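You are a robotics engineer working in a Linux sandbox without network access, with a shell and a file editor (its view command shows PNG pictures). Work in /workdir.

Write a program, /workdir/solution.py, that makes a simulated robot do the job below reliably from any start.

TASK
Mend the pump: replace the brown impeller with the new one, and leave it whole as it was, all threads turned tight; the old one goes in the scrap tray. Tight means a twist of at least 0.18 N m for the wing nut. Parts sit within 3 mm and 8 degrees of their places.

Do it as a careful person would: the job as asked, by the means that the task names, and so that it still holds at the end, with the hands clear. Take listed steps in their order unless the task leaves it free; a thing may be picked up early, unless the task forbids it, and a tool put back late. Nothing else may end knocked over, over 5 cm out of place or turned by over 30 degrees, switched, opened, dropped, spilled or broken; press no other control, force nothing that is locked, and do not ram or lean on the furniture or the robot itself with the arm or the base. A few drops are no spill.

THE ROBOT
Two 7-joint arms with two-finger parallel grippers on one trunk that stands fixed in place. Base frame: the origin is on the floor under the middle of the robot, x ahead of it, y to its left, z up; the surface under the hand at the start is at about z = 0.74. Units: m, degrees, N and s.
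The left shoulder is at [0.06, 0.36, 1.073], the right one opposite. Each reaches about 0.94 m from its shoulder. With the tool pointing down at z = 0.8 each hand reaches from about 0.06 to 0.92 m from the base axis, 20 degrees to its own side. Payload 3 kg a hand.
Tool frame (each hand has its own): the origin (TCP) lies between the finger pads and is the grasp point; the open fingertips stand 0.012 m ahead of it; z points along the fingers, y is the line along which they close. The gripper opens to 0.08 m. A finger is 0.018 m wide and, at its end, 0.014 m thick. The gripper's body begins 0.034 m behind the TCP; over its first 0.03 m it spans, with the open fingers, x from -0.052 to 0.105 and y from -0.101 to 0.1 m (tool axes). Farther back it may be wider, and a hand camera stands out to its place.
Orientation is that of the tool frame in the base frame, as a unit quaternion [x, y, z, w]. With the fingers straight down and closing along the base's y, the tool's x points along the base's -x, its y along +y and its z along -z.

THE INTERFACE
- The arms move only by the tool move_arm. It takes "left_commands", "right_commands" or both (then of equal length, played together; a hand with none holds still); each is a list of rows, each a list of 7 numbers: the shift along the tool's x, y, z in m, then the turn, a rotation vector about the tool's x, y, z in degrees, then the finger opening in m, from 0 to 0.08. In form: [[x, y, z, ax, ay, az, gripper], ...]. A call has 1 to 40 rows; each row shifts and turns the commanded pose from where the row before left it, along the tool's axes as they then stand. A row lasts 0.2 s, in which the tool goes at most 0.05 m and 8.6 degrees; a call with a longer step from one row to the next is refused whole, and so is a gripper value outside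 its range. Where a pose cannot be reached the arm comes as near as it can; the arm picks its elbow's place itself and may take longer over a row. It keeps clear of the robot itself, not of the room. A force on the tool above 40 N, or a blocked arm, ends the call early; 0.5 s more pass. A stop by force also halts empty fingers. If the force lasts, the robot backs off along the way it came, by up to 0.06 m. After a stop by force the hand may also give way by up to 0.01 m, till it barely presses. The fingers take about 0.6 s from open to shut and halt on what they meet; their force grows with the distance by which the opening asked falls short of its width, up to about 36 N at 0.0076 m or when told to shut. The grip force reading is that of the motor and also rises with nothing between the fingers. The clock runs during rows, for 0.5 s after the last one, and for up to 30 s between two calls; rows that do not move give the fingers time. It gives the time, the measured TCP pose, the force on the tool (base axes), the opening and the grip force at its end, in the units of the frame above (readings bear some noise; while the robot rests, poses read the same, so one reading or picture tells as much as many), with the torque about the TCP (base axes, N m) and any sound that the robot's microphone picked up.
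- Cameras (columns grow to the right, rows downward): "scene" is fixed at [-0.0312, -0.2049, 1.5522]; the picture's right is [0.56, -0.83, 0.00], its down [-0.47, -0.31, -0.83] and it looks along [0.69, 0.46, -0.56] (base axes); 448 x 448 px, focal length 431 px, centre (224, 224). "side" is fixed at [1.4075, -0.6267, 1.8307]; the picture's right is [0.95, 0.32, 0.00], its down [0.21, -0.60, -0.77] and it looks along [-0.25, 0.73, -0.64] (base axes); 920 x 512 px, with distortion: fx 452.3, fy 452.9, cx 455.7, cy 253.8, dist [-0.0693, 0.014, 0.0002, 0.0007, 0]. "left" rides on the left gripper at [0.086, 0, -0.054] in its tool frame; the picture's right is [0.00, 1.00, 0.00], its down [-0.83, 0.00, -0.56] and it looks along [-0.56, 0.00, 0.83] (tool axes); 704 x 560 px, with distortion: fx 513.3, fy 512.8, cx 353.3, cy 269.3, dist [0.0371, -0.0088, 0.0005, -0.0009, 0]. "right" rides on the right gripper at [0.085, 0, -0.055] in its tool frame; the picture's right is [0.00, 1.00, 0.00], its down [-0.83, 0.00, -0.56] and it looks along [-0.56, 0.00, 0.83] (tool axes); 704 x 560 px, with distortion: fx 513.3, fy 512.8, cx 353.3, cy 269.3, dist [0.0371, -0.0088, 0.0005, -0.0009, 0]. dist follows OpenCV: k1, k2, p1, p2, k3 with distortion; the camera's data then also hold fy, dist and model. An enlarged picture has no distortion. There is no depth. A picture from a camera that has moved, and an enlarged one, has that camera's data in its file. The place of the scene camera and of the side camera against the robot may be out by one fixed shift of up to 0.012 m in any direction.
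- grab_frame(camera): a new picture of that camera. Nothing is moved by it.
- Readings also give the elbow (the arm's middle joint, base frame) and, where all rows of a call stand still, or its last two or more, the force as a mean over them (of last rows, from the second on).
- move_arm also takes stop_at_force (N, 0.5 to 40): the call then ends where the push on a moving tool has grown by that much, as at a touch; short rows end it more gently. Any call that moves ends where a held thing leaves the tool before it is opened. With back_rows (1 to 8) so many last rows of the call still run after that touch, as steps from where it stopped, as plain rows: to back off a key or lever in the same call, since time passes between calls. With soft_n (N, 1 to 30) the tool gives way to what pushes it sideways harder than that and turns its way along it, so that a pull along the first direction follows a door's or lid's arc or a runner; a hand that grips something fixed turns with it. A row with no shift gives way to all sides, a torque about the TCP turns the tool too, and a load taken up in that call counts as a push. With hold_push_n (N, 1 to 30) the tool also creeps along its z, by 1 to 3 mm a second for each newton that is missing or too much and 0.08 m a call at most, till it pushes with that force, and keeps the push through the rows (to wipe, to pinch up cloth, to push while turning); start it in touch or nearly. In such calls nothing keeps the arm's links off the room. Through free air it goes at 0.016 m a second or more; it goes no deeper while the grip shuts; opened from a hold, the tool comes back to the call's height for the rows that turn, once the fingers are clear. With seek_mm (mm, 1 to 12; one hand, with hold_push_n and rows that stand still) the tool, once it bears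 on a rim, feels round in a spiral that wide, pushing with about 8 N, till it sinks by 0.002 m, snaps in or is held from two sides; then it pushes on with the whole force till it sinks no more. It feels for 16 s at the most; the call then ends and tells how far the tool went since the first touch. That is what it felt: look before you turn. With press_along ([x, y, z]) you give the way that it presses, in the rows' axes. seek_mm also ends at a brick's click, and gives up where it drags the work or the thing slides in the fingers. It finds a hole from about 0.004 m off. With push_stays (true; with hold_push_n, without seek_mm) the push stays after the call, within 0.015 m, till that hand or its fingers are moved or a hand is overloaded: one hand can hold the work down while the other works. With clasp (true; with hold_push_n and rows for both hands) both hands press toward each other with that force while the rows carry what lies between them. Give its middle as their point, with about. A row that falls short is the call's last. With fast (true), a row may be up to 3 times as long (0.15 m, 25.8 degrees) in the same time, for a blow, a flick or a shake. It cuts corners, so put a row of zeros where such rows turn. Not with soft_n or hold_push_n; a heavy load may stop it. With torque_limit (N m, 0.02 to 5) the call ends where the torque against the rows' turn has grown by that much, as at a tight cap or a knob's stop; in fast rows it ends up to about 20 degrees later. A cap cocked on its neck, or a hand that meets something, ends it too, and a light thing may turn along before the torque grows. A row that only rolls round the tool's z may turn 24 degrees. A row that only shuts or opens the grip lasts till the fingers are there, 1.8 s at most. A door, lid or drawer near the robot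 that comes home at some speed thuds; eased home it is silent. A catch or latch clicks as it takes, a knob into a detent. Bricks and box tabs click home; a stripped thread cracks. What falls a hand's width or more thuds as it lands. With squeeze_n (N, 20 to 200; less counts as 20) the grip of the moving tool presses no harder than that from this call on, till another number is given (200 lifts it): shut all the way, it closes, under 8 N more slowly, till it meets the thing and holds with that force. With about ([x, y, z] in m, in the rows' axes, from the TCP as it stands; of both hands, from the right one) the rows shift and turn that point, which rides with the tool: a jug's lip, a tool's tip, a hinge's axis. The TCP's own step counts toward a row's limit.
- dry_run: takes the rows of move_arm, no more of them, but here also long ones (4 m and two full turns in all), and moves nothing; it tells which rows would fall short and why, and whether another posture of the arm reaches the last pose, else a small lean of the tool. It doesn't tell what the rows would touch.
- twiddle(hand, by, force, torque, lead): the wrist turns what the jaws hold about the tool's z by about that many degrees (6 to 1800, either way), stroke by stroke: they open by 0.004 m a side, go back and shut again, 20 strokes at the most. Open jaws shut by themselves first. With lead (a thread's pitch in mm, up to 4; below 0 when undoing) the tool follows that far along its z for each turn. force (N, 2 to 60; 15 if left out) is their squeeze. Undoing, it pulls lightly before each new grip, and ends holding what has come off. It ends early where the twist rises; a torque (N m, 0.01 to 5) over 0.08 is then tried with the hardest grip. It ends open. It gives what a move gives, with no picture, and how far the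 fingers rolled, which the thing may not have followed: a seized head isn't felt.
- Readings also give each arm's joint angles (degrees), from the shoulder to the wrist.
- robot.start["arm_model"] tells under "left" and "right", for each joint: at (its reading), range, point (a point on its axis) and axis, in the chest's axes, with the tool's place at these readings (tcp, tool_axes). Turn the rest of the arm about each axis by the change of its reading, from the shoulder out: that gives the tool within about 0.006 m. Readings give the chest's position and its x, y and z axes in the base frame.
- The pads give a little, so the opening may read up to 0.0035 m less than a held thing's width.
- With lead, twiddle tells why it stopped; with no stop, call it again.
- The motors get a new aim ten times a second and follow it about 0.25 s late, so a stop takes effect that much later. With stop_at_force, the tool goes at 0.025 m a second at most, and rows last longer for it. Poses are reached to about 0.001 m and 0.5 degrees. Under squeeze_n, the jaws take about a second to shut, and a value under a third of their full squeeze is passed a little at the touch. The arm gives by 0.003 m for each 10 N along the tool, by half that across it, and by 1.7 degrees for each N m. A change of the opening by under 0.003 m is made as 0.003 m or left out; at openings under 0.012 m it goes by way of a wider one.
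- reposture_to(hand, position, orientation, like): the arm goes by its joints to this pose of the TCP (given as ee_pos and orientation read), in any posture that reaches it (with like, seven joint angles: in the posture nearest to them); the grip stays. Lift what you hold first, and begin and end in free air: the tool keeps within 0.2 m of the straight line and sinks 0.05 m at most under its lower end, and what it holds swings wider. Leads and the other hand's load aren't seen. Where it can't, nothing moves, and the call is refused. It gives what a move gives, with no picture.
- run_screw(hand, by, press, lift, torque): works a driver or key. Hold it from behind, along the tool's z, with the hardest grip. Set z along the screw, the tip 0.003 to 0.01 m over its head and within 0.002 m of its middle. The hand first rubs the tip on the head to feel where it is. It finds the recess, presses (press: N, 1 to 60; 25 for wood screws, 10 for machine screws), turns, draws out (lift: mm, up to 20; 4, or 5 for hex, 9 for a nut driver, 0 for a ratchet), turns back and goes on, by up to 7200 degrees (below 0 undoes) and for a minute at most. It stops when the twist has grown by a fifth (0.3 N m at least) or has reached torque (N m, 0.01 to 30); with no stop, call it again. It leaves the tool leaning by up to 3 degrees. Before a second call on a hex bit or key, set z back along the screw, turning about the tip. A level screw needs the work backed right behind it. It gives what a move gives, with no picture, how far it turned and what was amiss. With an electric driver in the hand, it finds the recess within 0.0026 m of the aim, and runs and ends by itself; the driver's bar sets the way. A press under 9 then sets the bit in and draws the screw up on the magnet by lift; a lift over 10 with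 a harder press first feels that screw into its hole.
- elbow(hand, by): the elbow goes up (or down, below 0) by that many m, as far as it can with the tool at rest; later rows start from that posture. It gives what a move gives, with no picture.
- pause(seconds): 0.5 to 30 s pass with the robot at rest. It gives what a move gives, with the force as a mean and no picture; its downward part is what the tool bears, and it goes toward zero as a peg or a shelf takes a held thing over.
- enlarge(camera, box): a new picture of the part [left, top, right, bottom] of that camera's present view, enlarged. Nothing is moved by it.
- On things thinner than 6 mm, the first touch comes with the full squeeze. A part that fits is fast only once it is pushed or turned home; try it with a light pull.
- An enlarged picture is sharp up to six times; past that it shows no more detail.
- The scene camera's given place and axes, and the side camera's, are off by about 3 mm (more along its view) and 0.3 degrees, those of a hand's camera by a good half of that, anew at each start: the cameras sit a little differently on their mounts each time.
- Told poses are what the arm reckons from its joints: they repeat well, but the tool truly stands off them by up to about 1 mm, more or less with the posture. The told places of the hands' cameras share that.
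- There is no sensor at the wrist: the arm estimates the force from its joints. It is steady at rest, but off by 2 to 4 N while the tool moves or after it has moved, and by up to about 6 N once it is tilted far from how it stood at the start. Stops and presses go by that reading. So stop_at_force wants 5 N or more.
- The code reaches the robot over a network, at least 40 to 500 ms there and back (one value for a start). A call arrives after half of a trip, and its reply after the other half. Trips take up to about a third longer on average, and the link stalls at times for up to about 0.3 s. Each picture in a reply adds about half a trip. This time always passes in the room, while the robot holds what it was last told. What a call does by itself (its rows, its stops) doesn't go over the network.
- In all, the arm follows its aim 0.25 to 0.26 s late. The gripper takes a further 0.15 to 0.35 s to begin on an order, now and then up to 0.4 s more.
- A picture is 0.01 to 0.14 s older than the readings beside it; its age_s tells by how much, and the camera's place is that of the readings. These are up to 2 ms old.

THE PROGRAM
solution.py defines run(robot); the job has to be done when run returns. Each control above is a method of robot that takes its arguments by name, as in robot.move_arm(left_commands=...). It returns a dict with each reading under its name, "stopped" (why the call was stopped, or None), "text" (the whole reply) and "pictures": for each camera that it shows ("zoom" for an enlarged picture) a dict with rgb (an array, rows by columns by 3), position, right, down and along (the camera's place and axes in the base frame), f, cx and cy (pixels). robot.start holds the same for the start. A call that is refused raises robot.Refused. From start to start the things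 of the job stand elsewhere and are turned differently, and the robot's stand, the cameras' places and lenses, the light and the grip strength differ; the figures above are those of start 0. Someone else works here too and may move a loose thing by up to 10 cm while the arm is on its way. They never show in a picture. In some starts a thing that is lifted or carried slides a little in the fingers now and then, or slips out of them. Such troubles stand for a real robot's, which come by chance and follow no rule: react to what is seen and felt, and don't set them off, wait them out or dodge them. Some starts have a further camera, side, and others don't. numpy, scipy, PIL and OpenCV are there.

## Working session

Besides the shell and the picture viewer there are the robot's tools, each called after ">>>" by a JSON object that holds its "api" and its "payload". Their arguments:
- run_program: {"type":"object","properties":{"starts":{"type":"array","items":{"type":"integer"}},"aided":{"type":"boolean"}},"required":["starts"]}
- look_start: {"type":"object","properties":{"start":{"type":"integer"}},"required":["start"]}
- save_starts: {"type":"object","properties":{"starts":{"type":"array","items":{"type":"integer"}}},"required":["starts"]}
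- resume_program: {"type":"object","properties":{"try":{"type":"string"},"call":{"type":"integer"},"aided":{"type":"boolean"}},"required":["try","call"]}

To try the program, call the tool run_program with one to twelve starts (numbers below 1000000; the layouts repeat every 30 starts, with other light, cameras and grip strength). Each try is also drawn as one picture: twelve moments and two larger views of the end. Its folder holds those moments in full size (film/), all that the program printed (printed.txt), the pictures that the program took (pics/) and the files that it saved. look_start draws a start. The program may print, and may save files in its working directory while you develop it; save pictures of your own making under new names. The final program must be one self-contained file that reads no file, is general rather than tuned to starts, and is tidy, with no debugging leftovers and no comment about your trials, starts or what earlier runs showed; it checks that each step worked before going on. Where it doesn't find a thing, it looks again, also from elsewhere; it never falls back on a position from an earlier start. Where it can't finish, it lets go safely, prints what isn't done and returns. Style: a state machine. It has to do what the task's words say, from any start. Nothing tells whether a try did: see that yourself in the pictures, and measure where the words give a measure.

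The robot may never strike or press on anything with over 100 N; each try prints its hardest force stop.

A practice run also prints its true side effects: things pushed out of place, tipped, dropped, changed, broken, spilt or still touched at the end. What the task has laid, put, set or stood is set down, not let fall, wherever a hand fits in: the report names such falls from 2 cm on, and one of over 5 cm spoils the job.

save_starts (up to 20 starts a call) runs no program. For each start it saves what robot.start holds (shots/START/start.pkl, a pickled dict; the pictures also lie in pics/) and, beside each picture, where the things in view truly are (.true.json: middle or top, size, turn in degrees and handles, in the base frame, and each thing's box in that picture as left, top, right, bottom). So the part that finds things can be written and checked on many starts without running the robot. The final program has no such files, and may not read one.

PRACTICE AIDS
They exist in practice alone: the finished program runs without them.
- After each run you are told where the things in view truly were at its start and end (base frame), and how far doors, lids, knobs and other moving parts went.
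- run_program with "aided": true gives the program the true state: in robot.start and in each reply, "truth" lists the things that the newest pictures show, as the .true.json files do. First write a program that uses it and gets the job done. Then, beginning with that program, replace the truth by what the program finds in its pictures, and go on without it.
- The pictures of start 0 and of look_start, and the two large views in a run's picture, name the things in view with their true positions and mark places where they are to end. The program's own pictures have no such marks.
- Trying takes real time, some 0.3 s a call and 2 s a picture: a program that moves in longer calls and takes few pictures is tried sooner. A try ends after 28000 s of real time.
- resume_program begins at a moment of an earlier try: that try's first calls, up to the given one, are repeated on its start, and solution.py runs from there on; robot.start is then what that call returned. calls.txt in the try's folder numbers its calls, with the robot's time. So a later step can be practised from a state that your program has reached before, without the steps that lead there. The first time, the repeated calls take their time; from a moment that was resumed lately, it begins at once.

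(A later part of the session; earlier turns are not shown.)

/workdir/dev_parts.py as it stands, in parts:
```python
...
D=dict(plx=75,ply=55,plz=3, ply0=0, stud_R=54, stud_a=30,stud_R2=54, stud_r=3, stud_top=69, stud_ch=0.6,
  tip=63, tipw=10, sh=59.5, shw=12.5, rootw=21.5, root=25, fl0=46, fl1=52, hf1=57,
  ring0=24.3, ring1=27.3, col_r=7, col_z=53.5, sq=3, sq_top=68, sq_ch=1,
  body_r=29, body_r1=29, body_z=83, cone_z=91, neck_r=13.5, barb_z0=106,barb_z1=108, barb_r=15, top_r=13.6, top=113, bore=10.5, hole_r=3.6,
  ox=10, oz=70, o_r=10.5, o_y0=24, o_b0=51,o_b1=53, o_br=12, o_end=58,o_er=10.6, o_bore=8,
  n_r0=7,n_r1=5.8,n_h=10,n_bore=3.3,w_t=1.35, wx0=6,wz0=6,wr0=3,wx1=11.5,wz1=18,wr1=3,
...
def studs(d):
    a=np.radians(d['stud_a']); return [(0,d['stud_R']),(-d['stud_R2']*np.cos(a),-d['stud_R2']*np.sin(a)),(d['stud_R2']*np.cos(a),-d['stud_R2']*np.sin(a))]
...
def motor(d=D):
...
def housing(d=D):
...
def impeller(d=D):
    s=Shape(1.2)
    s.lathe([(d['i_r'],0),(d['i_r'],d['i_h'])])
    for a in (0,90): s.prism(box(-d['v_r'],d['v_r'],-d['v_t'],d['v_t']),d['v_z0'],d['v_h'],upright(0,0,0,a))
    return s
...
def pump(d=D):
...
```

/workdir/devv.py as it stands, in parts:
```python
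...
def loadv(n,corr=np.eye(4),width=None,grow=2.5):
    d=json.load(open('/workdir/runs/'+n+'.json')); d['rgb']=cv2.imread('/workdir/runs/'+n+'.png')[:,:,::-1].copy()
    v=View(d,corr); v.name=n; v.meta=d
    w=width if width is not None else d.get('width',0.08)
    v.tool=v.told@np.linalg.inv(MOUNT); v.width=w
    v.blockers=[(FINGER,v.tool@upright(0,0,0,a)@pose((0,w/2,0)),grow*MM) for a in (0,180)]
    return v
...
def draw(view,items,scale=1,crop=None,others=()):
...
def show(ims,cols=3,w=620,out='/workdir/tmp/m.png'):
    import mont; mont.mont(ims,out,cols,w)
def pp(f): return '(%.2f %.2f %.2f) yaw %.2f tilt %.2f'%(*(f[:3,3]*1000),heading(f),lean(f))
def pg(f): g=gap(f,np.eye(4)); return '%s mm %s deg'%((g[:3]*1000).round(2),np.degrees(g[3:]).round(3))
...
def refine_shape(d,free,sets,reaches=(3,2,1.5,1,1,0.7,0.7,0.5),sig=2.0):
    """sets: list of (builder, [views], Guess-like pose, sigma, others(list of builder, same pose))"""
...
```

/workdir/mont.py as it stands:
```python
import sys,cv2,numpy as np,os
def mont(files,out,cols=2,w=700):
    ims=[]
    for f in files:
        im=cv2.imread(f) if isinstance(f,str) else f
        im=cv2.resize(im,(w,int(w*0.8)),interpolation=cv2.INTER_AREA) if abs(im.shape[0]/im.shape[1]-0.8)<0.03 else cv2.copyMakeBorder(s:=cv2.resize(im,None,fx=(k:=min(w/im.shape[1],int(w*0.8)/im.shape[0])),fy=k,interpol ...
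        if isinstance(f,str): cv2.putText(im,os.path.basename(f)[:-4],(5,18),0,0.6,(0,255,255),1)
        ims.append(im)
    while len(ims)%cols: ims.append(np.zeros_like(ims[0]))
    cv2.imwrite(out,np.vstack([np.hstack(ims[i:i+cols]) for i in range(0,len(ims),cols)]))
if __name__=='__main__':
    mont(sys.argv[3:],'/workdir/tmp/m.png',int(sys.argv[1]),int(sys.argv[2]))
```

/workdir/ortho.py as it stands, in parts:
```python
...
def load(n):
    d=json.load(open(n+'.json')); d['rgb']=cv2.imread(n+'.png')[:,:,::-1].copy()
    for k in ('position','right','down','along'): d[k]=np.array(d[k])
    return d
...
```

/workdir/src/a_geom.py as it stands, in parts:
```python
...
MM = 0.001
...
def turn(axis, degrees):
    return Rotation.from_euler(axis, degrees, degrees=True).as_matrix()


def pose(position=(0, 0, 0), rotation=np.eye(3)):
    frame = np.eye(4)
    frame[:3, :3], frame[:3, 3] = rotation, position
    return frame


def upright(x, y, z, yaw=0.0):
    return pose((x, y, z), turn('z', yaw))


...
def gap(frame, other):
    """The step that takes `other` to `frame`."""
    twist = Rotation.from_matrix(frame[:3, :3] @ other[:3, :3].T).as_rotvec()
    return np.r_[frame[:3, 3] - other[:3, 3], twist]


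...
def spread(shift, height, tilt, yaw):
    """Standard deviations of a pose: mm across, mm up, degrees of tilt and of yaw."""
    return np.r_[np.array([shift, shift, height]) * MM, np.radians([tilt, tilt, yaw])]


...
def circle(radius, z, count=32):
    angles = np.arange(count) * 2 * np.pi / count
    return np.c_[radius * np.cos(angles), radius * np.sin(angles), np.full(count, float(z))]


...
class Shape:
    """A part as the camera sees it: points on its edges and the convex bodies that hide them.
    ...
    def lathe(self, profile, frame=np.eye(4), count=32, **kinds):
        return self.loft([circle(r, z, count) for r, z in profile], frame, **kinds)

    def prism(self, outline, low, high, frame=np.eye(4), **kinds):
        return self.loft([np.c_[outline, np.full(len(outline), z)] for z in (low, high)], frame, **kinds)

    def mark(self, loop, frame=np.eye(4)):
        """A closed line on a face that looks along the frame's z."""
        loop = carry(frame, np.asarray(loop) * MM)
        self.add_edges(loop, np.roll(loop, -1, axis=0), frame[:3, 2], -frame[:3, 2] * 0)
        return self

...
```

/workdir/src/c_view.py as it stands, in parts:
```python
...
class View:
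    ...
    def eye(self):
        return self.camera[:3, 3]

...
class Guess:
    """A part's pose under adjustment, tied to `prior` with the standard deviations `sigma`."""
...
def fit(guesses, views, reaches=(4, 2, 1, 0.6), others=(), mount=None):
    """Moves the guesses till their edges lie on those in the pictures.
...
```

>>> {"api": "run_program", "payload": {"starts": [0,3], "aided": true}}

```text
start 0: the program ran to its end; ended at 117 s after 110 calls; force stops 0; side effects: none; picture: runs/011_start0/film.png
truly, at the start (base frame, m): drain pump motor middle [0.566, 0.159, 0.784], turned -121.0 degrees; impeller middle [0.572, 0.008, 0.762], turned 160.0 degrees; pump housing middle [0.566, 0.159, 0.832], turned -121.0 degrees; wing nut middle [0.609, 0.133, 0.817], turned -121.0 degrees; wing nut middle [0.562, 0.215, 0.817], turned -121.0 degrees; wing nut middle [0.515, 0.137, 0.817], turned -121.0 degrees; scrap tray top [0.612, -0.132, 0.754], turned -91.0 degrees; scrap tray middle [0.612, -0.132, 0.761], turned -91.0 degrees; green parts board middle [0.575, 0.159, 0.745], turned -91.0 degrees; drain pump leaflet middle [0.878, 0.205, 0.873], turned -90.0 degrees
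truly, at the end (base frame, m): drain pump motor middle [0.566, 0.159, 0.784], turned -121.0 degrees; impeller middle [0.572, 0.008, 0.762], turned 160.0 degrees; pump housing middle [0.566, 0.159, 0.832], turned -121.0 degrees; wing nut middle [0.609, 0.133, 0.817], turned -121.0 degrees; wing nut middle [0.562, 0.215, 0.817], turned -121.0 degrees; wing nut middle [0.515, 0.137, 0.817], turned -121.0 degrees; brown impeller middle [0.563, 0.161, 0.816], turned -121.0 degrees; scrap tray top [0.612, -0.132, 0.754], turned -91.0 degrees; green parts board middle [0.575, 0.159, 0.745], turned -91.0 degrees; scrap tray middle [0.612, -0.132, 0.761], turned -91.0 degrees; drain pump leaflet middle [0.878, 0.205, 0.873], turned -90.0 degrees
0 [-0.6 -0.4 -0.6] [-0.6  0.1 -0.4] [-0.6  0.1 -0.5] [-0.6  0.1 -0.5] None
1 [-0.1  0.3 -0.1] [-0.2 -0.1  0.2] [-0.2 -0.1  0.2] [-0.2 -0.1  0.2] None
2 [-0.9  0.2 -0.5] [-0.3  0.4 -0.6] [-0.3  0.4 -0.5] [-0.3  0.4 -0.5] None
3 [-0.7 -0.1  0. ] [-0.8 -0.2  0. ] [-0.8 -0.2  0. ] [-0.8 -0.2  0. ] None
4 [-0.4 -0.5  0. ] [-0.5 -0.2 -0.1] [-0.5 -0.2 -0.1] [-0.5 -0.2  0. ] None
5 [-0.7 -0.3  0.3] [-0.7  0.1  0.1] [-0.7  0.   0.1] [-0.7  0.   0.1] None
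6 [-0.4 -0.8 -0.2] [-0.4 -0.5 -0.4] [-0.4 -0.6 -0.4] [-0.4 -0.5 -0.4] None
7 [ 0.2  0.9 -0.2] [ 0.1  0.8 -0.2] [ 0.1  0.8 -0.2] [ 0.1  0.8 -0.2] None
8 [-0.3 -0.4 -0.2] [-0.7  0.7 -0.3] [-0.7  0.7 -0.3] [-0.7  0.7 -0.3] None
9 [-0.3 -0.9  0.9] [-0.3 -0.8  0.9] [-0.2 -0.8  0.9] [-0.2 -0.8  0.9] None
10 [-1.1 -1.3  1.1] [-0.8 -0.9  1. ] [-0.8 -0.9  1. ] [-0.8 -0.9  1. ] None
11 [10.3 18.6 10.9] [10.1 18.2 11.1] [10.1 18.2 11.1] [10.1 18.2 11.1] None
12 [18.3 32.   1.9] [18.4 32.3  1.6] [18.4 32.3  1.6] [18.4 32.3  1.6] None
i [ 8.9 16.9 18.6] [ 8.9 17.2 18.6] [ 8.9 17.2 18.6] [ 8.9 17.2 18.6] None
i [ 7.9 15.3 26. ] [ 7.9 15.2 26. ] [ 7.9 15.1 26. ] [ 7.9 15.1 26. ] None
i [-16.   20.8  14.3] [-16.1  20.8  15.1] [-16.1  20.8  15.1] [-16.1  20.7  15.1] None
w [-28.6  21.1 -11.8] [-28.6  21.1 -11.8] [-28.6  21.1 -11.8] [-28.6  21.1 -11.8] None
w [-28.6  21.  -11.8] [-28.6  21.  -11.7] [-28.6  21.1 -11.8] [-28.6  21.1 -11.8] None
w [-28.6  21.1 -11.8] [-28.6  21.1 -11.8] [-28.6  21.1 -11.7] [-28.6  21.1 -11.8] None

start 3: the program ran to its end; ended at 154 s after 110 calls; force stops 0; side effects: none; picture: runs/011_start3/film.png
truly, at the start (base frame, m): drain pump motor middle [0.659, 0.015, 0.784], turned -128.0 degrees; impeller middle [0.681, -0.143, 0.762], turned -125.0 degrees; pump housing middle [0.659, 0.015, 0.832], turned -128.0 degrees; wing nut middle [0.698, -0.016, 0.817], turned -128.0 degrees; wing nut middle [0.662, 0.071, 0.817], turned -128.0 degrees; wing nut middle [0.605, -0.001, 0.817], turned -128.0 degrees; scrap tray top [0.724, -0.272, 0.754], turned -90.0 degrees; scrap tray middle [0.724, -0.272, 0.761], turned -90.0 degrees; green parts board middle [0.681, 0.018, 0.745], turned -90.0 degrees
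truly, at the end (base frame, m): drain pump motor middle [0.659, 0.015, 0.784], turned -128.0 degrees; impeller middle [0.681, -0.143, 0.762], turned -125.0 degrees; pump housing middle [0.659, 0.015, 0.832], turned -128.0 degrees; wing nut middle [0.698, -0.016, 0.817], turned -128.0 degrees; wing nut middle [0.605, -0.001, 0.817], turned -128.0 degrees; scrap tray top [0.724, -0.272, 0.754], turned -90.0 degrees; green parts board middle [0.681, 0.018, 0.745], turned -90.0 degrees; scrap tray middle [0.724, -0.272, 0.761], turned -90.0 degrees
0 [-0.9  0.1  0.2] [-0.8  0.8 -0.2] [-0.8  0.8 -0.2] [-0.8  0.8 -0.2] None
1 [-15.8   1.3   0.8] [-15.9   1.2   1.2] [-15.9   1.2   1.2] [-15.9   1.2   1.2] None
2 [-12.1   0.6 -13. ] [-12.2   1.3 -13.7] [-12.3   1.3 -13.7] [-12.2   1.3 -13.7] None
3 [-12.2   0.7  -8.4] [-12.4   0.8  -8.8] [-12.4   0.8  -8.8] [-12.4   0.8  -8.8] None
4 [-16.    0.1  -5.6] [-15.9   0.6  -5.7] [-15.9   0.6  -5.7] [-15.9   0.6  -5.7] None
5 [-15.6   1.2  -2.9] [-15.8   0.8  -2.7] [-15.8   0.8  -2.7] [-15.8   0.8  -2.7] None
6 [-13.4  -0.5   1.8] [-13.5   0.2   1.1] [-13.5   0.2   1.1] [-13.5   0.2   1.1] None
7 [-16.2   0.   -5.6] [-16.2   0.3  -5.5] [-16.1   0.3  -5.5] [-16.2   0.3  -5.5] None
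8 [-16.9   0.7  -0.4] [-16.6   0.9  -0.5] [-16.6   0.8  -0.5] [-16.6   0.9  -0.5] None
9 [-24.4   0.2  -4. ] [-24.4   0.1  -3.9] [-24.4   0.1  -3.9] [-24.4   0.1  -3.9] None
10 [-16.1   0.5  -4.6] [-16.5   0.3  -4.3] [-16.5   0.3  -4.2] [-16.5   0.3  -4.3] None
11 [-13.9   0.2  -7.1] [-13.7   0.5  -7.2] [-13.7   0.5  -7.2] [-13.7   0.5  -7.1] None
12 [-24.3   0.5 -10.4] [-24.1   0.6 -10.9] [-24.1   0.6 -10.8] [-24.1   0.6 -10.9] None
i [-12.9   0.3  -3. ] [-13.    0.4  -3.5] [-13.    0.5  -3.5] [-13.    0.4  -3.5] None
i [ -9.4   1.  -11.6] [ -9.4   1.  -11.7] [ -9.4   1.  -11.6] [ -9.4   1.  -11.7] None
i [-69.3   8.9  -8.7] [-69.2   8.9  -8.5] [-69.2   8.9  -8.5] [-69.2   8.9  -8.5] None
w [-106.8  -27.4 -131.2] [-106.8  -27.4 -131.1] [-106.8  -27.4 -131.1] [-106.8  -27.4 -131.1] None
w [-106.8  -27.4 -131.2] [-106.8  -27.4 -131.1] [-106.8  -27.4 -131.1] [-106.8  -27.4 -131.1] None
w [-106.8  -27.4 -131.2] [-106.8  -27.4 -131.1] [-106.8  -27.4 -131.2] [-106.8  -27.4 -131.2] None
```

```bash
cd /workdir; sed -n 1,14p runs/011_start3/calls.txt | cut -c1-400; python3 mont.py 5 400 runs/011_start0/v{0,1,2,3,4,5,6,7,8,9}.png runs/011_start0/n{0_0,2_2,3_0,6_0,11_2}.png runs/011_start0/{c2,c3,iz0,iz1,f30}.png 2>&1 | tail -1; ls runs/011_start0/*.png runs/011_start3/*.png | xargs -n1 basename | tr '\n' ' '
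```

```text
1 2.0 s move_arm
2 3.9 s move_arm
3 5.2 s pause
4 6.7 s pause
5 8.0 s pause
6 8.5 s grab_frame
7 9.1 s enlarge
8 11.1 s move_arm
9 12.5 s pause
10 13.9 s pause
11 15.3 s pause
12 15.7 s grab_frame
13 18.8 s move_arm
14 20.1 s pause
AttributeError: 'NoneType' object has no attribute 'shape'
c2.png f12.png f30.png f60.png film.png i0.png i1.png i2.png iz0.png iz1.png iz2.png n0_0.png n10_1.png n11_2.png n2_2.png n3_0.png n4_1.png n5_2.png n6_0.png n8_2.png v0.png v1.png v10.png v11.png v12.png v2.png v3.png v4.png v5.png v6.png v7.png v8.png v9.png c2.png f12.png f30.png f60.png film.png i0.png i1.png i2.png iz0.png iz1.png iz2.png n0_0.png n10_1.png n11_2.png n2_2.png n3_0.png n4_1.png n5_2.png n6_0.png n8_2.png v0.png v1.png v10.png v11.png v12.png v2.png v3.png v4.png v5.png v6.png v7.png v8.png v9.png 
```

View /workdir/tmp/m.png

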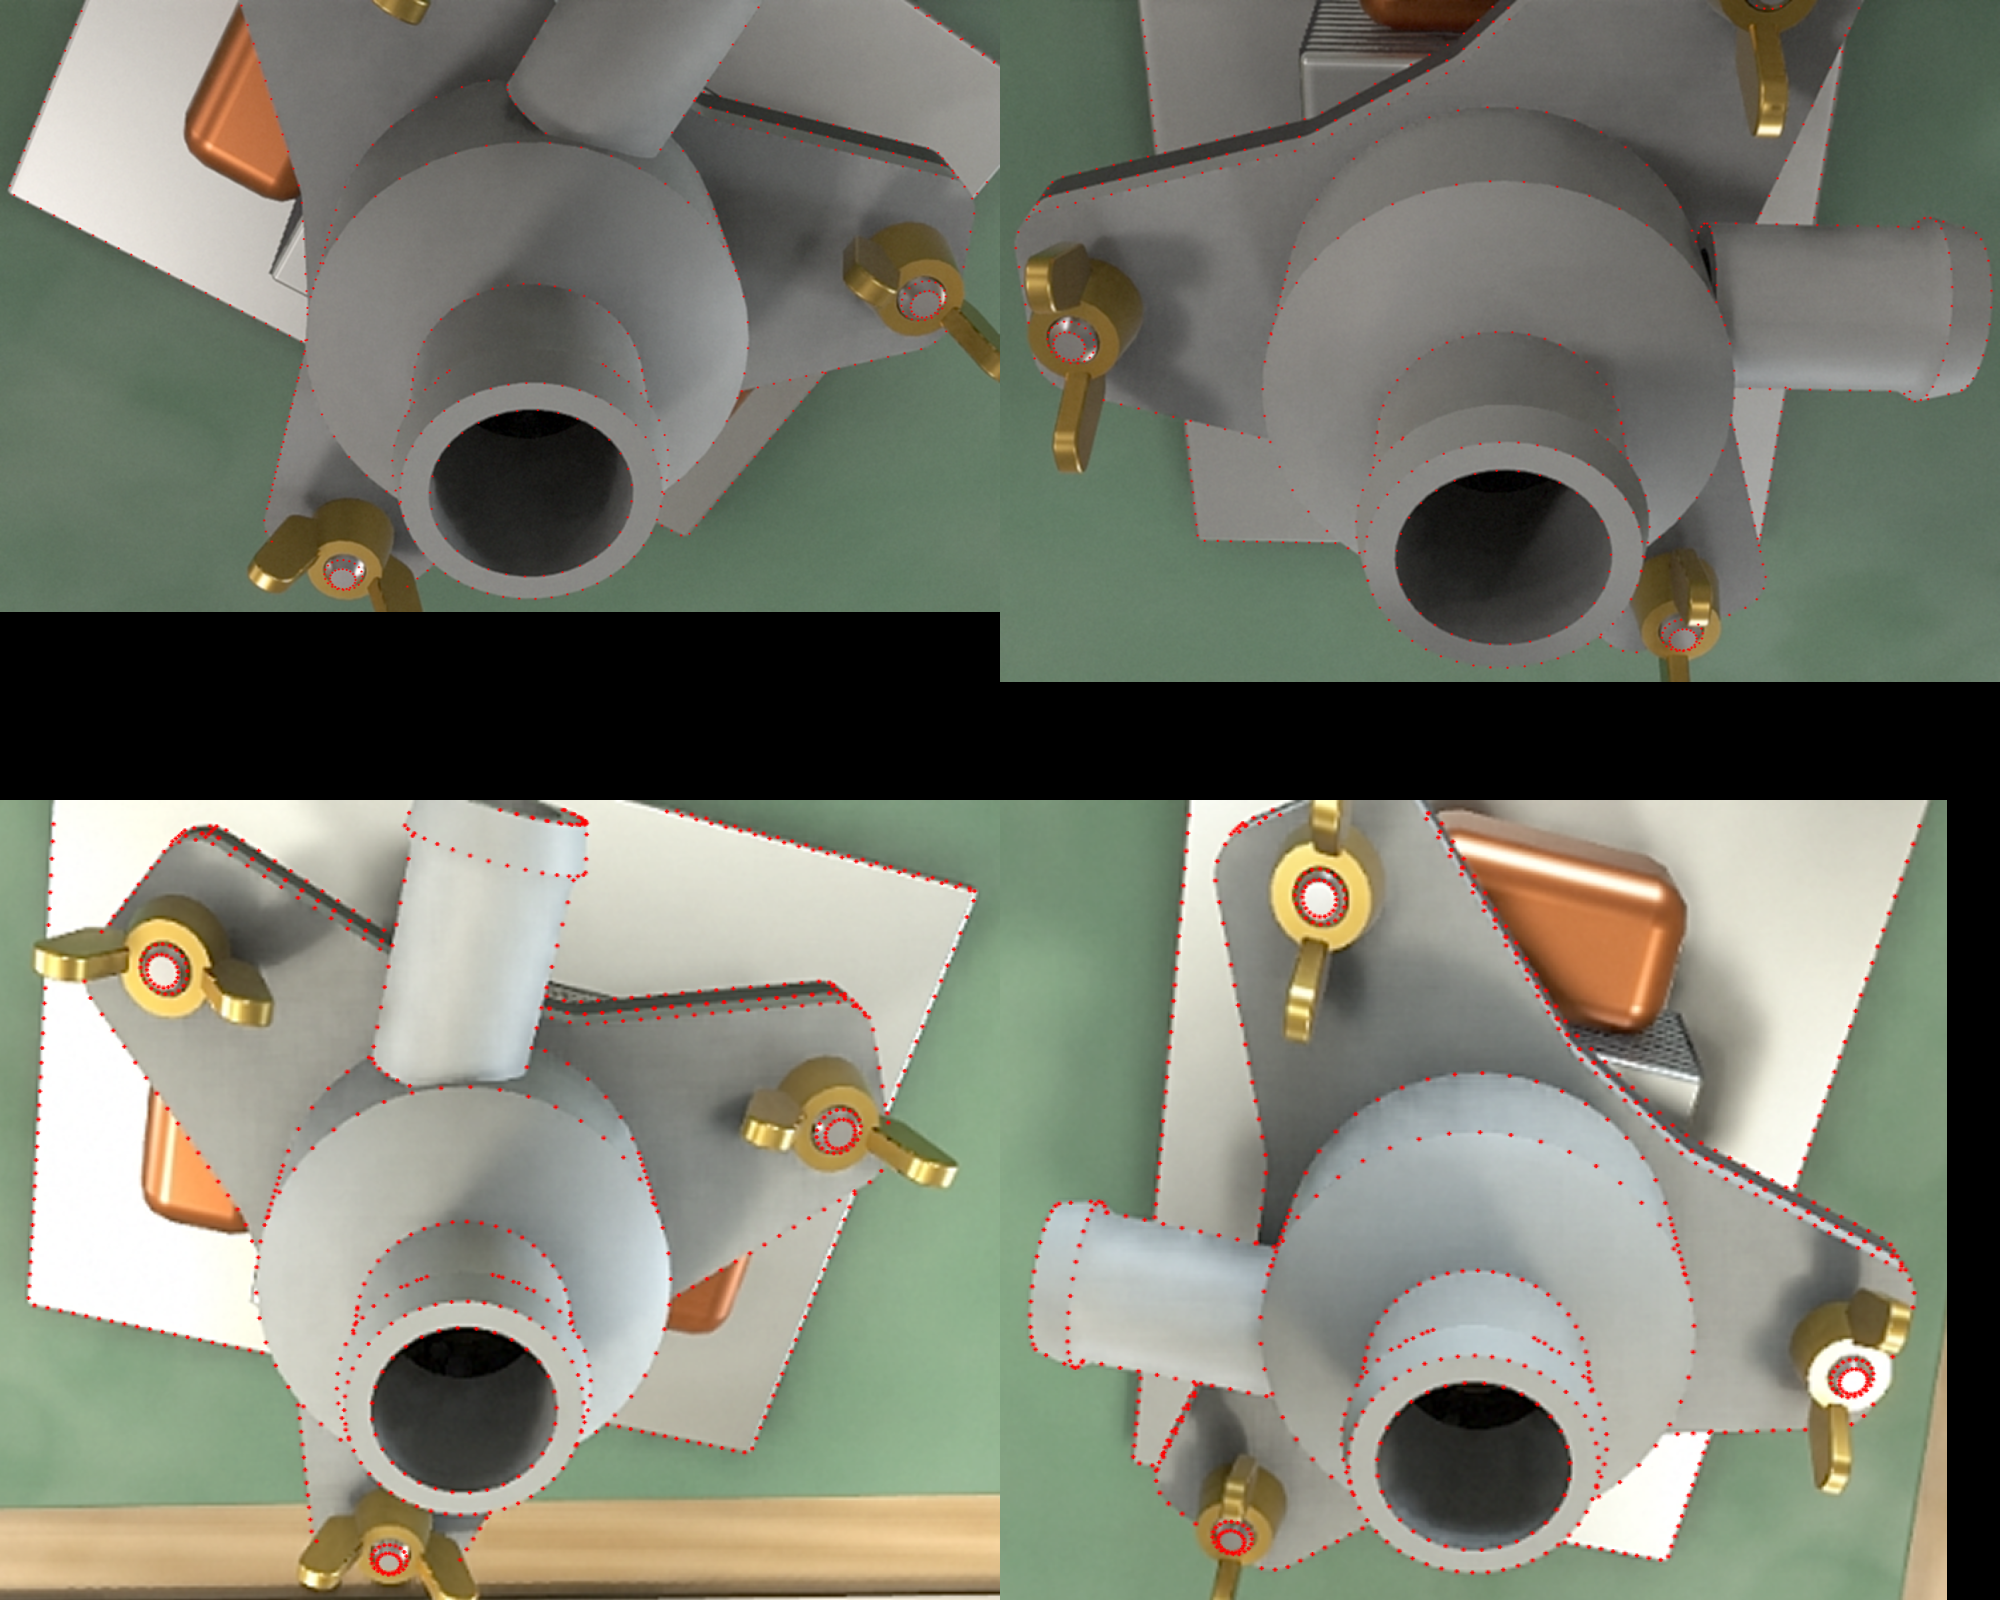

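```bash
cd /workdir; python3 mont.py 4 440 runs/011_start0/v{1,2,3,6}.png runs/011_start0/n{0_0,2_2,3_0,6_0,11_2}.png runs/011_start0/{c2,iz1,f30}.png 2>&1 | tail -1
```

```text
(no output)
```

View /workdir/tmp/m.png

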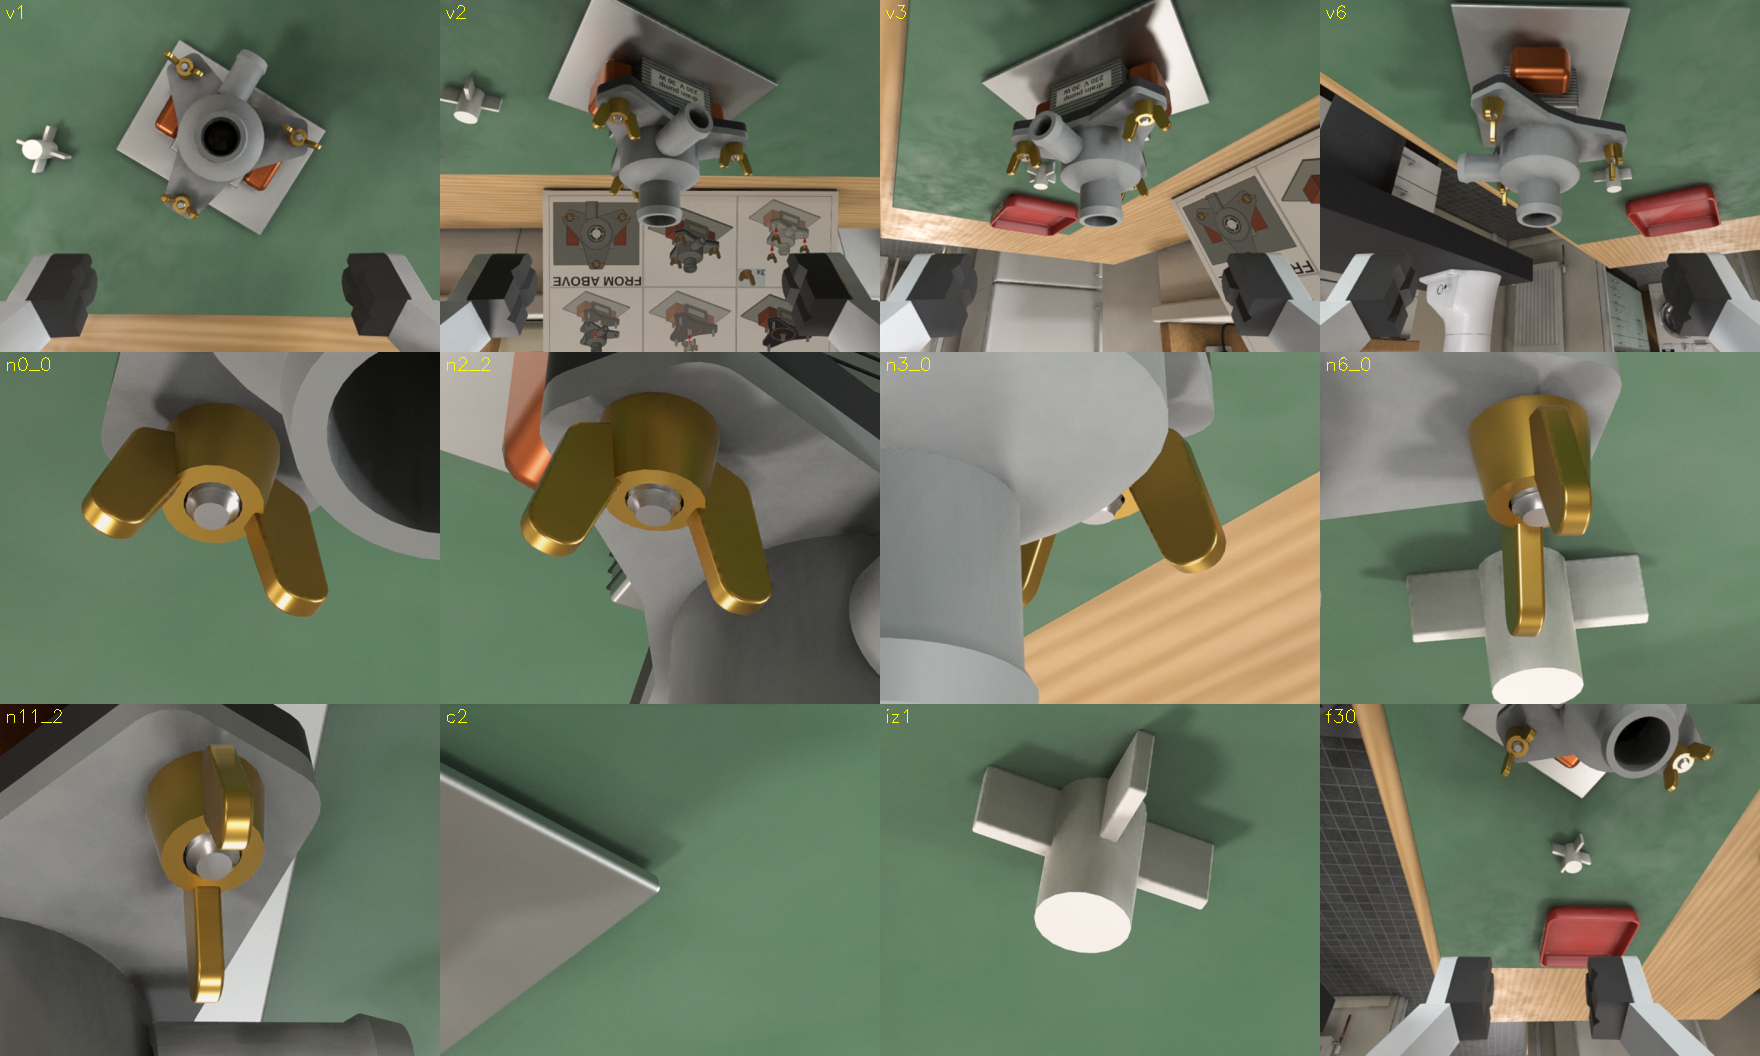

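```bash
cd /workdir; cat >> dev_parts.py <<'EOF'
D.update(plx=74.75,ply=54.75,plz=3,body_r=28,body_r1=28,body_z=82,cone_z=90,neck_r=14,barb_z0=107.5,barb_z1=108,barb_r=15.2,top_r=14,top=113,bore=10.8,ox=8,oz=70,o_r=10,o_y0=25,o_b0=51.5,o_b1=52,o_br=11.2,o_end=57,o_er=10,o_bore=7.5,stud_ch=1.2,stud_chz=1.2)
W0=[(5,2),(8.2,2.5),(10.3,6),(14.3,16),(14.3,18.8),(12.5,20.7),(9.8,20.8),(7.6,18.8),(4.2,10)]
for i,(a,b) in enumerate(W0): D['wx%d'%i]=a; D['wz%d'%i]=b
def nut(d=D):
    s=Shape(0.8)
    s.lathe([(d['n_r0'],0),(d['n_r1'],d['n_h'])]); s.mark(circle(d['n_bore'],d['n_h']))
    w=np.array([(d['wx%d'%i],d['wz%d'%i]) for i in range(len(W0))],float)
    for a in (0,180): s.prism(w,-d['w_t'],d['w_t'],pose(rotation=turn('z',a)@turn('x',90)))
    return s
EOF
cat > tmp/t4.py <<'EOF'
exec(open('/workdir/devv.py').read())
import pickle
groups={0:(['011_start0/v%d'%i for i in range(13)],upright(0.5630,0.1612,0.75,-121.2)),3:(['011_start3/v%d'%i for i in range(13)],upright(0.6555,0.0177,0.75,-128.5))}
d=dict(D)
for it in range(2):
  sets=[];PU=pump(d);VS=[];out={}
  for s,(names,P) in groups.items():
    vs=[loadv(n) for n in names]
    g=Guess(PU,P,spread(2,2,0.3,1)); m=Guess(None,np.eye(4),spread(2.5,2.5,0.25,0.25))
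    fit([g],vs,(8,5,3,2,1),mount=m); print(s,pp(g.pose),'%.2f'%g.score,pg(m.pose)); out[s]=(g.pose,m.pose)
    for v in vs: sets.append((pump,[v],g.pose,spread(1,1,0.5,0.5),[])); VS.append(v)
  free='plx ply plz fl0 fl1 hf1 tip tipw sh shw rootw root body_r body_r1 body_z cone_z barb_z1 barb_r top_r bore ox oz o_r o_y0 o_br o_end o_er o_bore neck_r stud_top stud_R stud_R2'.split()
  d,G=refine_shape(d,free,sets,(2,1.5,1,0.7))
for v,x in zip(VS,G): print(v.name,'%.2f'%x.score,(gap(x.pose,x.prior)[:3]*1000).round(2),np.degrees(gap(x.pose,x.prior)[3:]).round(2))
pickle.dump((d,out,{v.name:x.pose for v,x in zip(VS,G)}),open('/workdir/tmp/d.pkl','wb'))
EOF
python3 tmp/t4.py
```

```text
0 (563.35 161.21 750.36) yaw -120.91 tilt 0.16 0.65 [0.04 4.51 1.06] mm [ 0.321  0.23  -0.064] deg
3 (655.51 17.31 750.05) yaw -128.22 tilt 0.23 0.61 [ 1.2   2.25 -2.12] mm [ 0.311 -0.125 -0.426] deg
plx=74.81(0.05), ply=54.69(0.04), plz=4.84(0.08), fl0=44.85(0.07), fl1=51.61(0.07), hf1=56.77(0.06), tip=62.77(0.07), tipw=9.18(0.13), sh=60.11(0.12), shw=12.91(0.05), rootw=22.23(0.08), root=24.36(0.18), body_r=28.00(0.05), body_r1=28.05(0.03), body_z=81.92(0.07), cone_z=89.92(0.12), barb_z1=107.80(0.08), barb_r=15.16(0.04), top_r=14.02(0.04), bore=10.74(0.03), ox=7.98(0.04), oz=69.91(0.07), o_r=10.09(0.04), o_y0=25.02(0.13), o_br=11.37(0.08), o_end=57.06(0.06), o_er=10.00(0.08), o_bore=6.80(0.10), neck_r=13.98(0.05), stud_top=68.22(0.10), stud_R=53.94(0.08), stud_R2=54.01(0.07)
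0 (563.28 161.26 750.49) yaw -121.00 tilt 0.11 0.74 [0.14 4.03 0.29] mm [0.183 0.199 0.032] deg
3 (655.39 17.41 750.11) yaw -128.36 tilt 0.12 0.68 [ 1.39  1.67 -2.72] mm [ 0.158 -0.174 -0.295] deg
plx=74.89(0.05), ply=54.75(0.04), plz=4.81(0.08), fl0=44.82(0.07), fl1=51.58(0.07), hf1=56.75(0.06), tip=62.85(0.07), tipw=9.14(0.14), sh=60.25(0.12), shw=12.91(0.05), rootw=22.27(0.08), root=24.39(0.18), body_r=28.04(0.05), body_r1=28.09(0.03), body_z=81.91(0.07), cone_z=89.91(0.12), barb_z1=107.81(0.08), barb_r=15.18(0.04), top_r=14.04(0.04), bore=10.76(0.03), ox=8.00(0.04), oz=69.88(0.07), o_r=10.09(0.04), o_y0=25.05(0.13), o_br=11.38(0.08), o_end=57.13(0.06), o_er=10.01(0.08), o_bore=6.80(0.10), neck_r=14.00(0.05), stud_top=68.21(0.10), stud_R=54.02(0.08), stud_R2=54.08(0.07)
011_start0/v0 0.76 [ 0.24 -0.1  -0.44] [-0.09 -0.08 -0.05]
011_start0/v1 0.81 [-0.12  0.19 -0.31] [ 0.11  0.15 -0.04]
011_start0/v2 0.74 [-0.01  0.14 -0.15] [0.14 0.05 0.21]
011_start0/v3 0.72 [-0.14 -0.98 -0.27] [-0.3   0.16 -0.22]
011_start0/v4 0.76 [ 0.26 -0.3  -0.11] [-0.1  -0.06 -0.04]
011_start0/v5 0.80 [-0.1  -0.13 -0.18] [-0.09  0.03 -0.02]
011_start0/v6 0.76 [0.03 0.09 0.19] [ 0.03 -0.03  0.06]
011_start0/v7 0.83 [ 0.22  0.1  -0.32] [ 0.09 -0.14 -0.01]
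011_start0/v8 0.74 [-0.19  0.23  0.18] [ 0.16  0.15 -0.05]
011_start0/v9 0.75 [-0.03 -0.41 -0.52] [-0.17  0.11 -0.04]
011_start0/v10 0.74 [ 0.13  0.62 -0.27] [ 0.22 -0.05  0.02]
011_start0/v11 0.82 [-0.04 -0.24 -0.07] [-0.15  0.16 -0.05]
011_start0/v12 0.77 [ 0.14 -0.38 -0.27] [-0.13 -0.05 -0.08]
011_start3/v0 0.74 [0.28 0.16 0.01] [ 0.01 -0.13 -0.06]
011_start3/v1 0.84 [-0.06  0.42 -0.19] [ 0.23  0.06 -0.05]
011_start3/v2 0.75 [-0.28 -0.2   0.23] [-0.09 -0.   -0.03]
011_start3/v3 0.81 [-0.59 -0.57 -0.19] [-0.23  0.07 -0.15]
011_start3/v4 0.70 [ 0.43 -0.54 -0.35] [-0.2  -0.21 -0.02]
011_start3/v5 0.73 [-0.33 -0.37 -0.2 ] [-0.05  0.17 -0.09]
011_start3/v6 0.77 [-0.27  0.04 -0.28] [ 0.13 -0.01  0.01]
011_start3/v7 0.85 [ 0.45  0.05 -0.24] [ 0.1  -0.13 -0.07]
011_start3/v8 0.77 [ 0.03 -0.18 -0.07] [ 0.23  0.06 -0.02]
011_start3/v9 0.73 [-0.11 -0.39 -0.69] [-0.12  0.02 -0.03]
011_start3/v10 0.73 [ 0.32  0.4  -0.11] [ 0.24 -0.05  0.01]
011_start3/v11 0.77 [0.36 0.06 0.26] [ 0.05  0.03 -0.02]
011_start3/v12 0.71 [ 0.67 -0.06 -0.7 ] [-0.05 -0.24 -0.08]
```

```bash
cd /workdir; cat >> dev_parts.py <<'EOF'
D.update(plx=74.9,ply=54.8,plz=4.9,fl0=45,tip=62.8,tipw=9.2,sh=60.2,shw=12.9,rootw=22.25,root=24.4,o_br=11.3,o_bore=6.8,stud_top=68.5)
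EOF
cat > tmp/t5.py <<'EOF'
exec(open('/workdir/devv.py').read())
import pickle
d0,out,PP=pickle.load(open('/workdir/tmp/d.pkl','rb'))
H=housing(); M=motor()
sets=[];VS=[]
N=nut()
for s in (0,3):
    for f in sorted(glob.glob('/workdir/runs/011_start%d/n*_*.png'%s)):
        n=f[len('/workdir/runs/'):-4]; k,j=map(int,os.path.basename(n)[1:].split('_'))
        v=loadv(n,out[s][1]); P=PP['011_start%d/v%d'%(s,k)]
        x,y=studs(D)[j]; v.blockers+=[(H,P,0.2*MM),(M,P,-0.2*MM)]
        g=Guess(N,P@upright(x*MM,y*MM,0.057),spread(0.3,0.3,0.1,0.5))
        sets.append((nut,[v],g.pose,g.sigma,[])); VS.append(v)
free='n_r0 n_r1 n_h n_bore w_t'.split()+['w%s%d'%(a,i) for i in range(len(W0)) for a in 'xz']
d,G=refine_shape(D,free,sets,(2,2,1.5,1.5,1,1,0.7,0.5,0.4,0.3),sig=1)
for v,x in zip(VS,G): print(v.name,'%.2f'%x.score,(gap(x.pose,x.prior)[:3]*1000).round(2),np.degrees(gap(x.pose,x.prior)[3:]).round(2))
N=nut(d)
ims=[draw(VS[i],[(N,G[i].pose)],1.5,30) for i in (0,2,3,4,7,8)]
sets=[];VS=[]
for s,ip in ((0,upright(0.572,0.008,0.75,160)),):
    vs=[loadv('011_start%d/iz%d'%(s,j),out[s][1]) for j in range(3)]+[loadv('002_start0/iz',out[s][1])]
    g=Guess(impeller(),ip,spread(2,1,0.2,2)); fit([g],vs,(4,3,2,1)); print(pp(g.pose))
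    for v in vs: sets.append((impeller,[v],g.pose,spread(0.5,0.5,0.1,0.5),[])); VS.append(v)
d,G=refine_shape(D,'i_r v_r v_t v_h v_z0'.split(),sets,(2,2,1.5,1.5,1,1,0.7,0.5,0.4,0.3),sig=1)
for v,x in zip(VS,G): print(v.name,'%.2f'%x.score,(gap(x.pose,x.prior)[:3]*1000).round(2),np.degrees(gap(x.pose,x.prior)[3:]).round(2))
I=impeller(d)
show(ims+[draw(VS[i],[(I,G[i].pose)],1.5,30) for i in (0,1,2)],3,600)
EOF
python3 tmp/t5.py
```

```text
n_r0=6.91(0.03), n_r1=5.81(0.01), n_h=9.62(0.10), n_bore=3.33(0.01), w_t=1.45(0.01), wx0=5.10(0.96), wz0=1.68(0.36), wx1=9.16(0.40), wz1=3.04(0.22), wx2=11.08(0.04), wz2=4.24(0.12), wx3=14.58(0.06), wz3=16.49(0.24), wx4=14.58(0.03), wz4=18.31(0.10), wx5=13.24(0.03), wz5=19.83(0.10), wx6=10.05(0.04), wz6=20.24(0.10), wx7=8.46(0.05), wz7=19.03(0.13), wx8=4.61(0.07), wz8=9.40(0.21)
011_start0/n0_0 0.92 [-0.06 -0.09 -0.18] [-0.01 -0.02  0.01]
011_start0/n10_1 0.92 [-0.01 -0.09 -0.05] [-0.03  0.03 -0.31]
011_start0/n11_2 0.90 [-0.02 -0.01  0.1 ] [-0.   -0.02 -0.15]
011_start0/n2_2 0.93 [0.07 0.02 0.13] [-0.01  0.    0.01]
011_start0/n3_0 0.92 [ 0.2   0.32 -0.08] [ 0.01 -0.03 -0.4 ]
011_start0/n4_1 0.93 [-0.05  0.05  0.11] [-0.    0.03 -0.1 ]
011_start0/n5_2 0.89 [-0.07  0.03 -0.01] [0.05 0.01 0.37]
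011_start0/n6_0 0.89 [-0.12 -0.02 -0.02] [ 0.03 -0.02 -0.09]
011_start0/n8_2 0.91 [ 0.01 -0.05 -0.08] [ 0.01 -0.01 -0.09]
011_start3/n0_0 0.92 [-0.05  0.01 -0.14] [-0.02 -0.03 -0.04]
011_start3/n10_1 0.90 [-0.01 -0.07  0.06] [ 0.    0.   -0.28]
011_start3/n11_2 0.91 [-0.02  0.01  0.09] [-0.02  0.03 -0.11]
011_start3/n2_2 0.93 [ 0.28 -0.04 -0.02] [-0.01 -0.    0.02]
011_start3/n3_0 0.92 [ 0.11  0.23 -0.24] [-0.01  0.   -0.01]
011_start3/n4_1 0.93 [-0.07  0.19  0.19] [ 0.02  0.02 -0.16]
011_start3/n5_2 0.89 [ 0.06  0.08 -0.02] [0.04 0.02 0.38]
011_start3/n6_0 0.93 [-0.12 -0.   -0.08] [ 0.02  0.01 -0.09]
011_start3/n8_2 0.89 [-0.08  0.07 -0.08] [ 0.03  0.   -0.08]
(571.92 7.83 750.78) yaw 160.18 tilt 0.03
i_r=8.02(0.02), v_r=20.95(0.03), v_t=1.49(0.01), v_h=12.78(0.05), v_z0=0.25(0.06)
011_start0/iz0 0.97 [-0.26  0.13 -0.03] [-0.02  0.06 -0.08]
011_start0/iz1 0.97 [-0.28 -0.22 -0.16] [-0.01 -0.    0.01]
011_start0/iz2 0.98 [-0.09  0.28  0.08] [ 0.06  0.05 -0.09]
002_start0/iz 0.96 [ 0.26 -0.09 -0.4 ] [ 0.01  0.04 -0.01]
```

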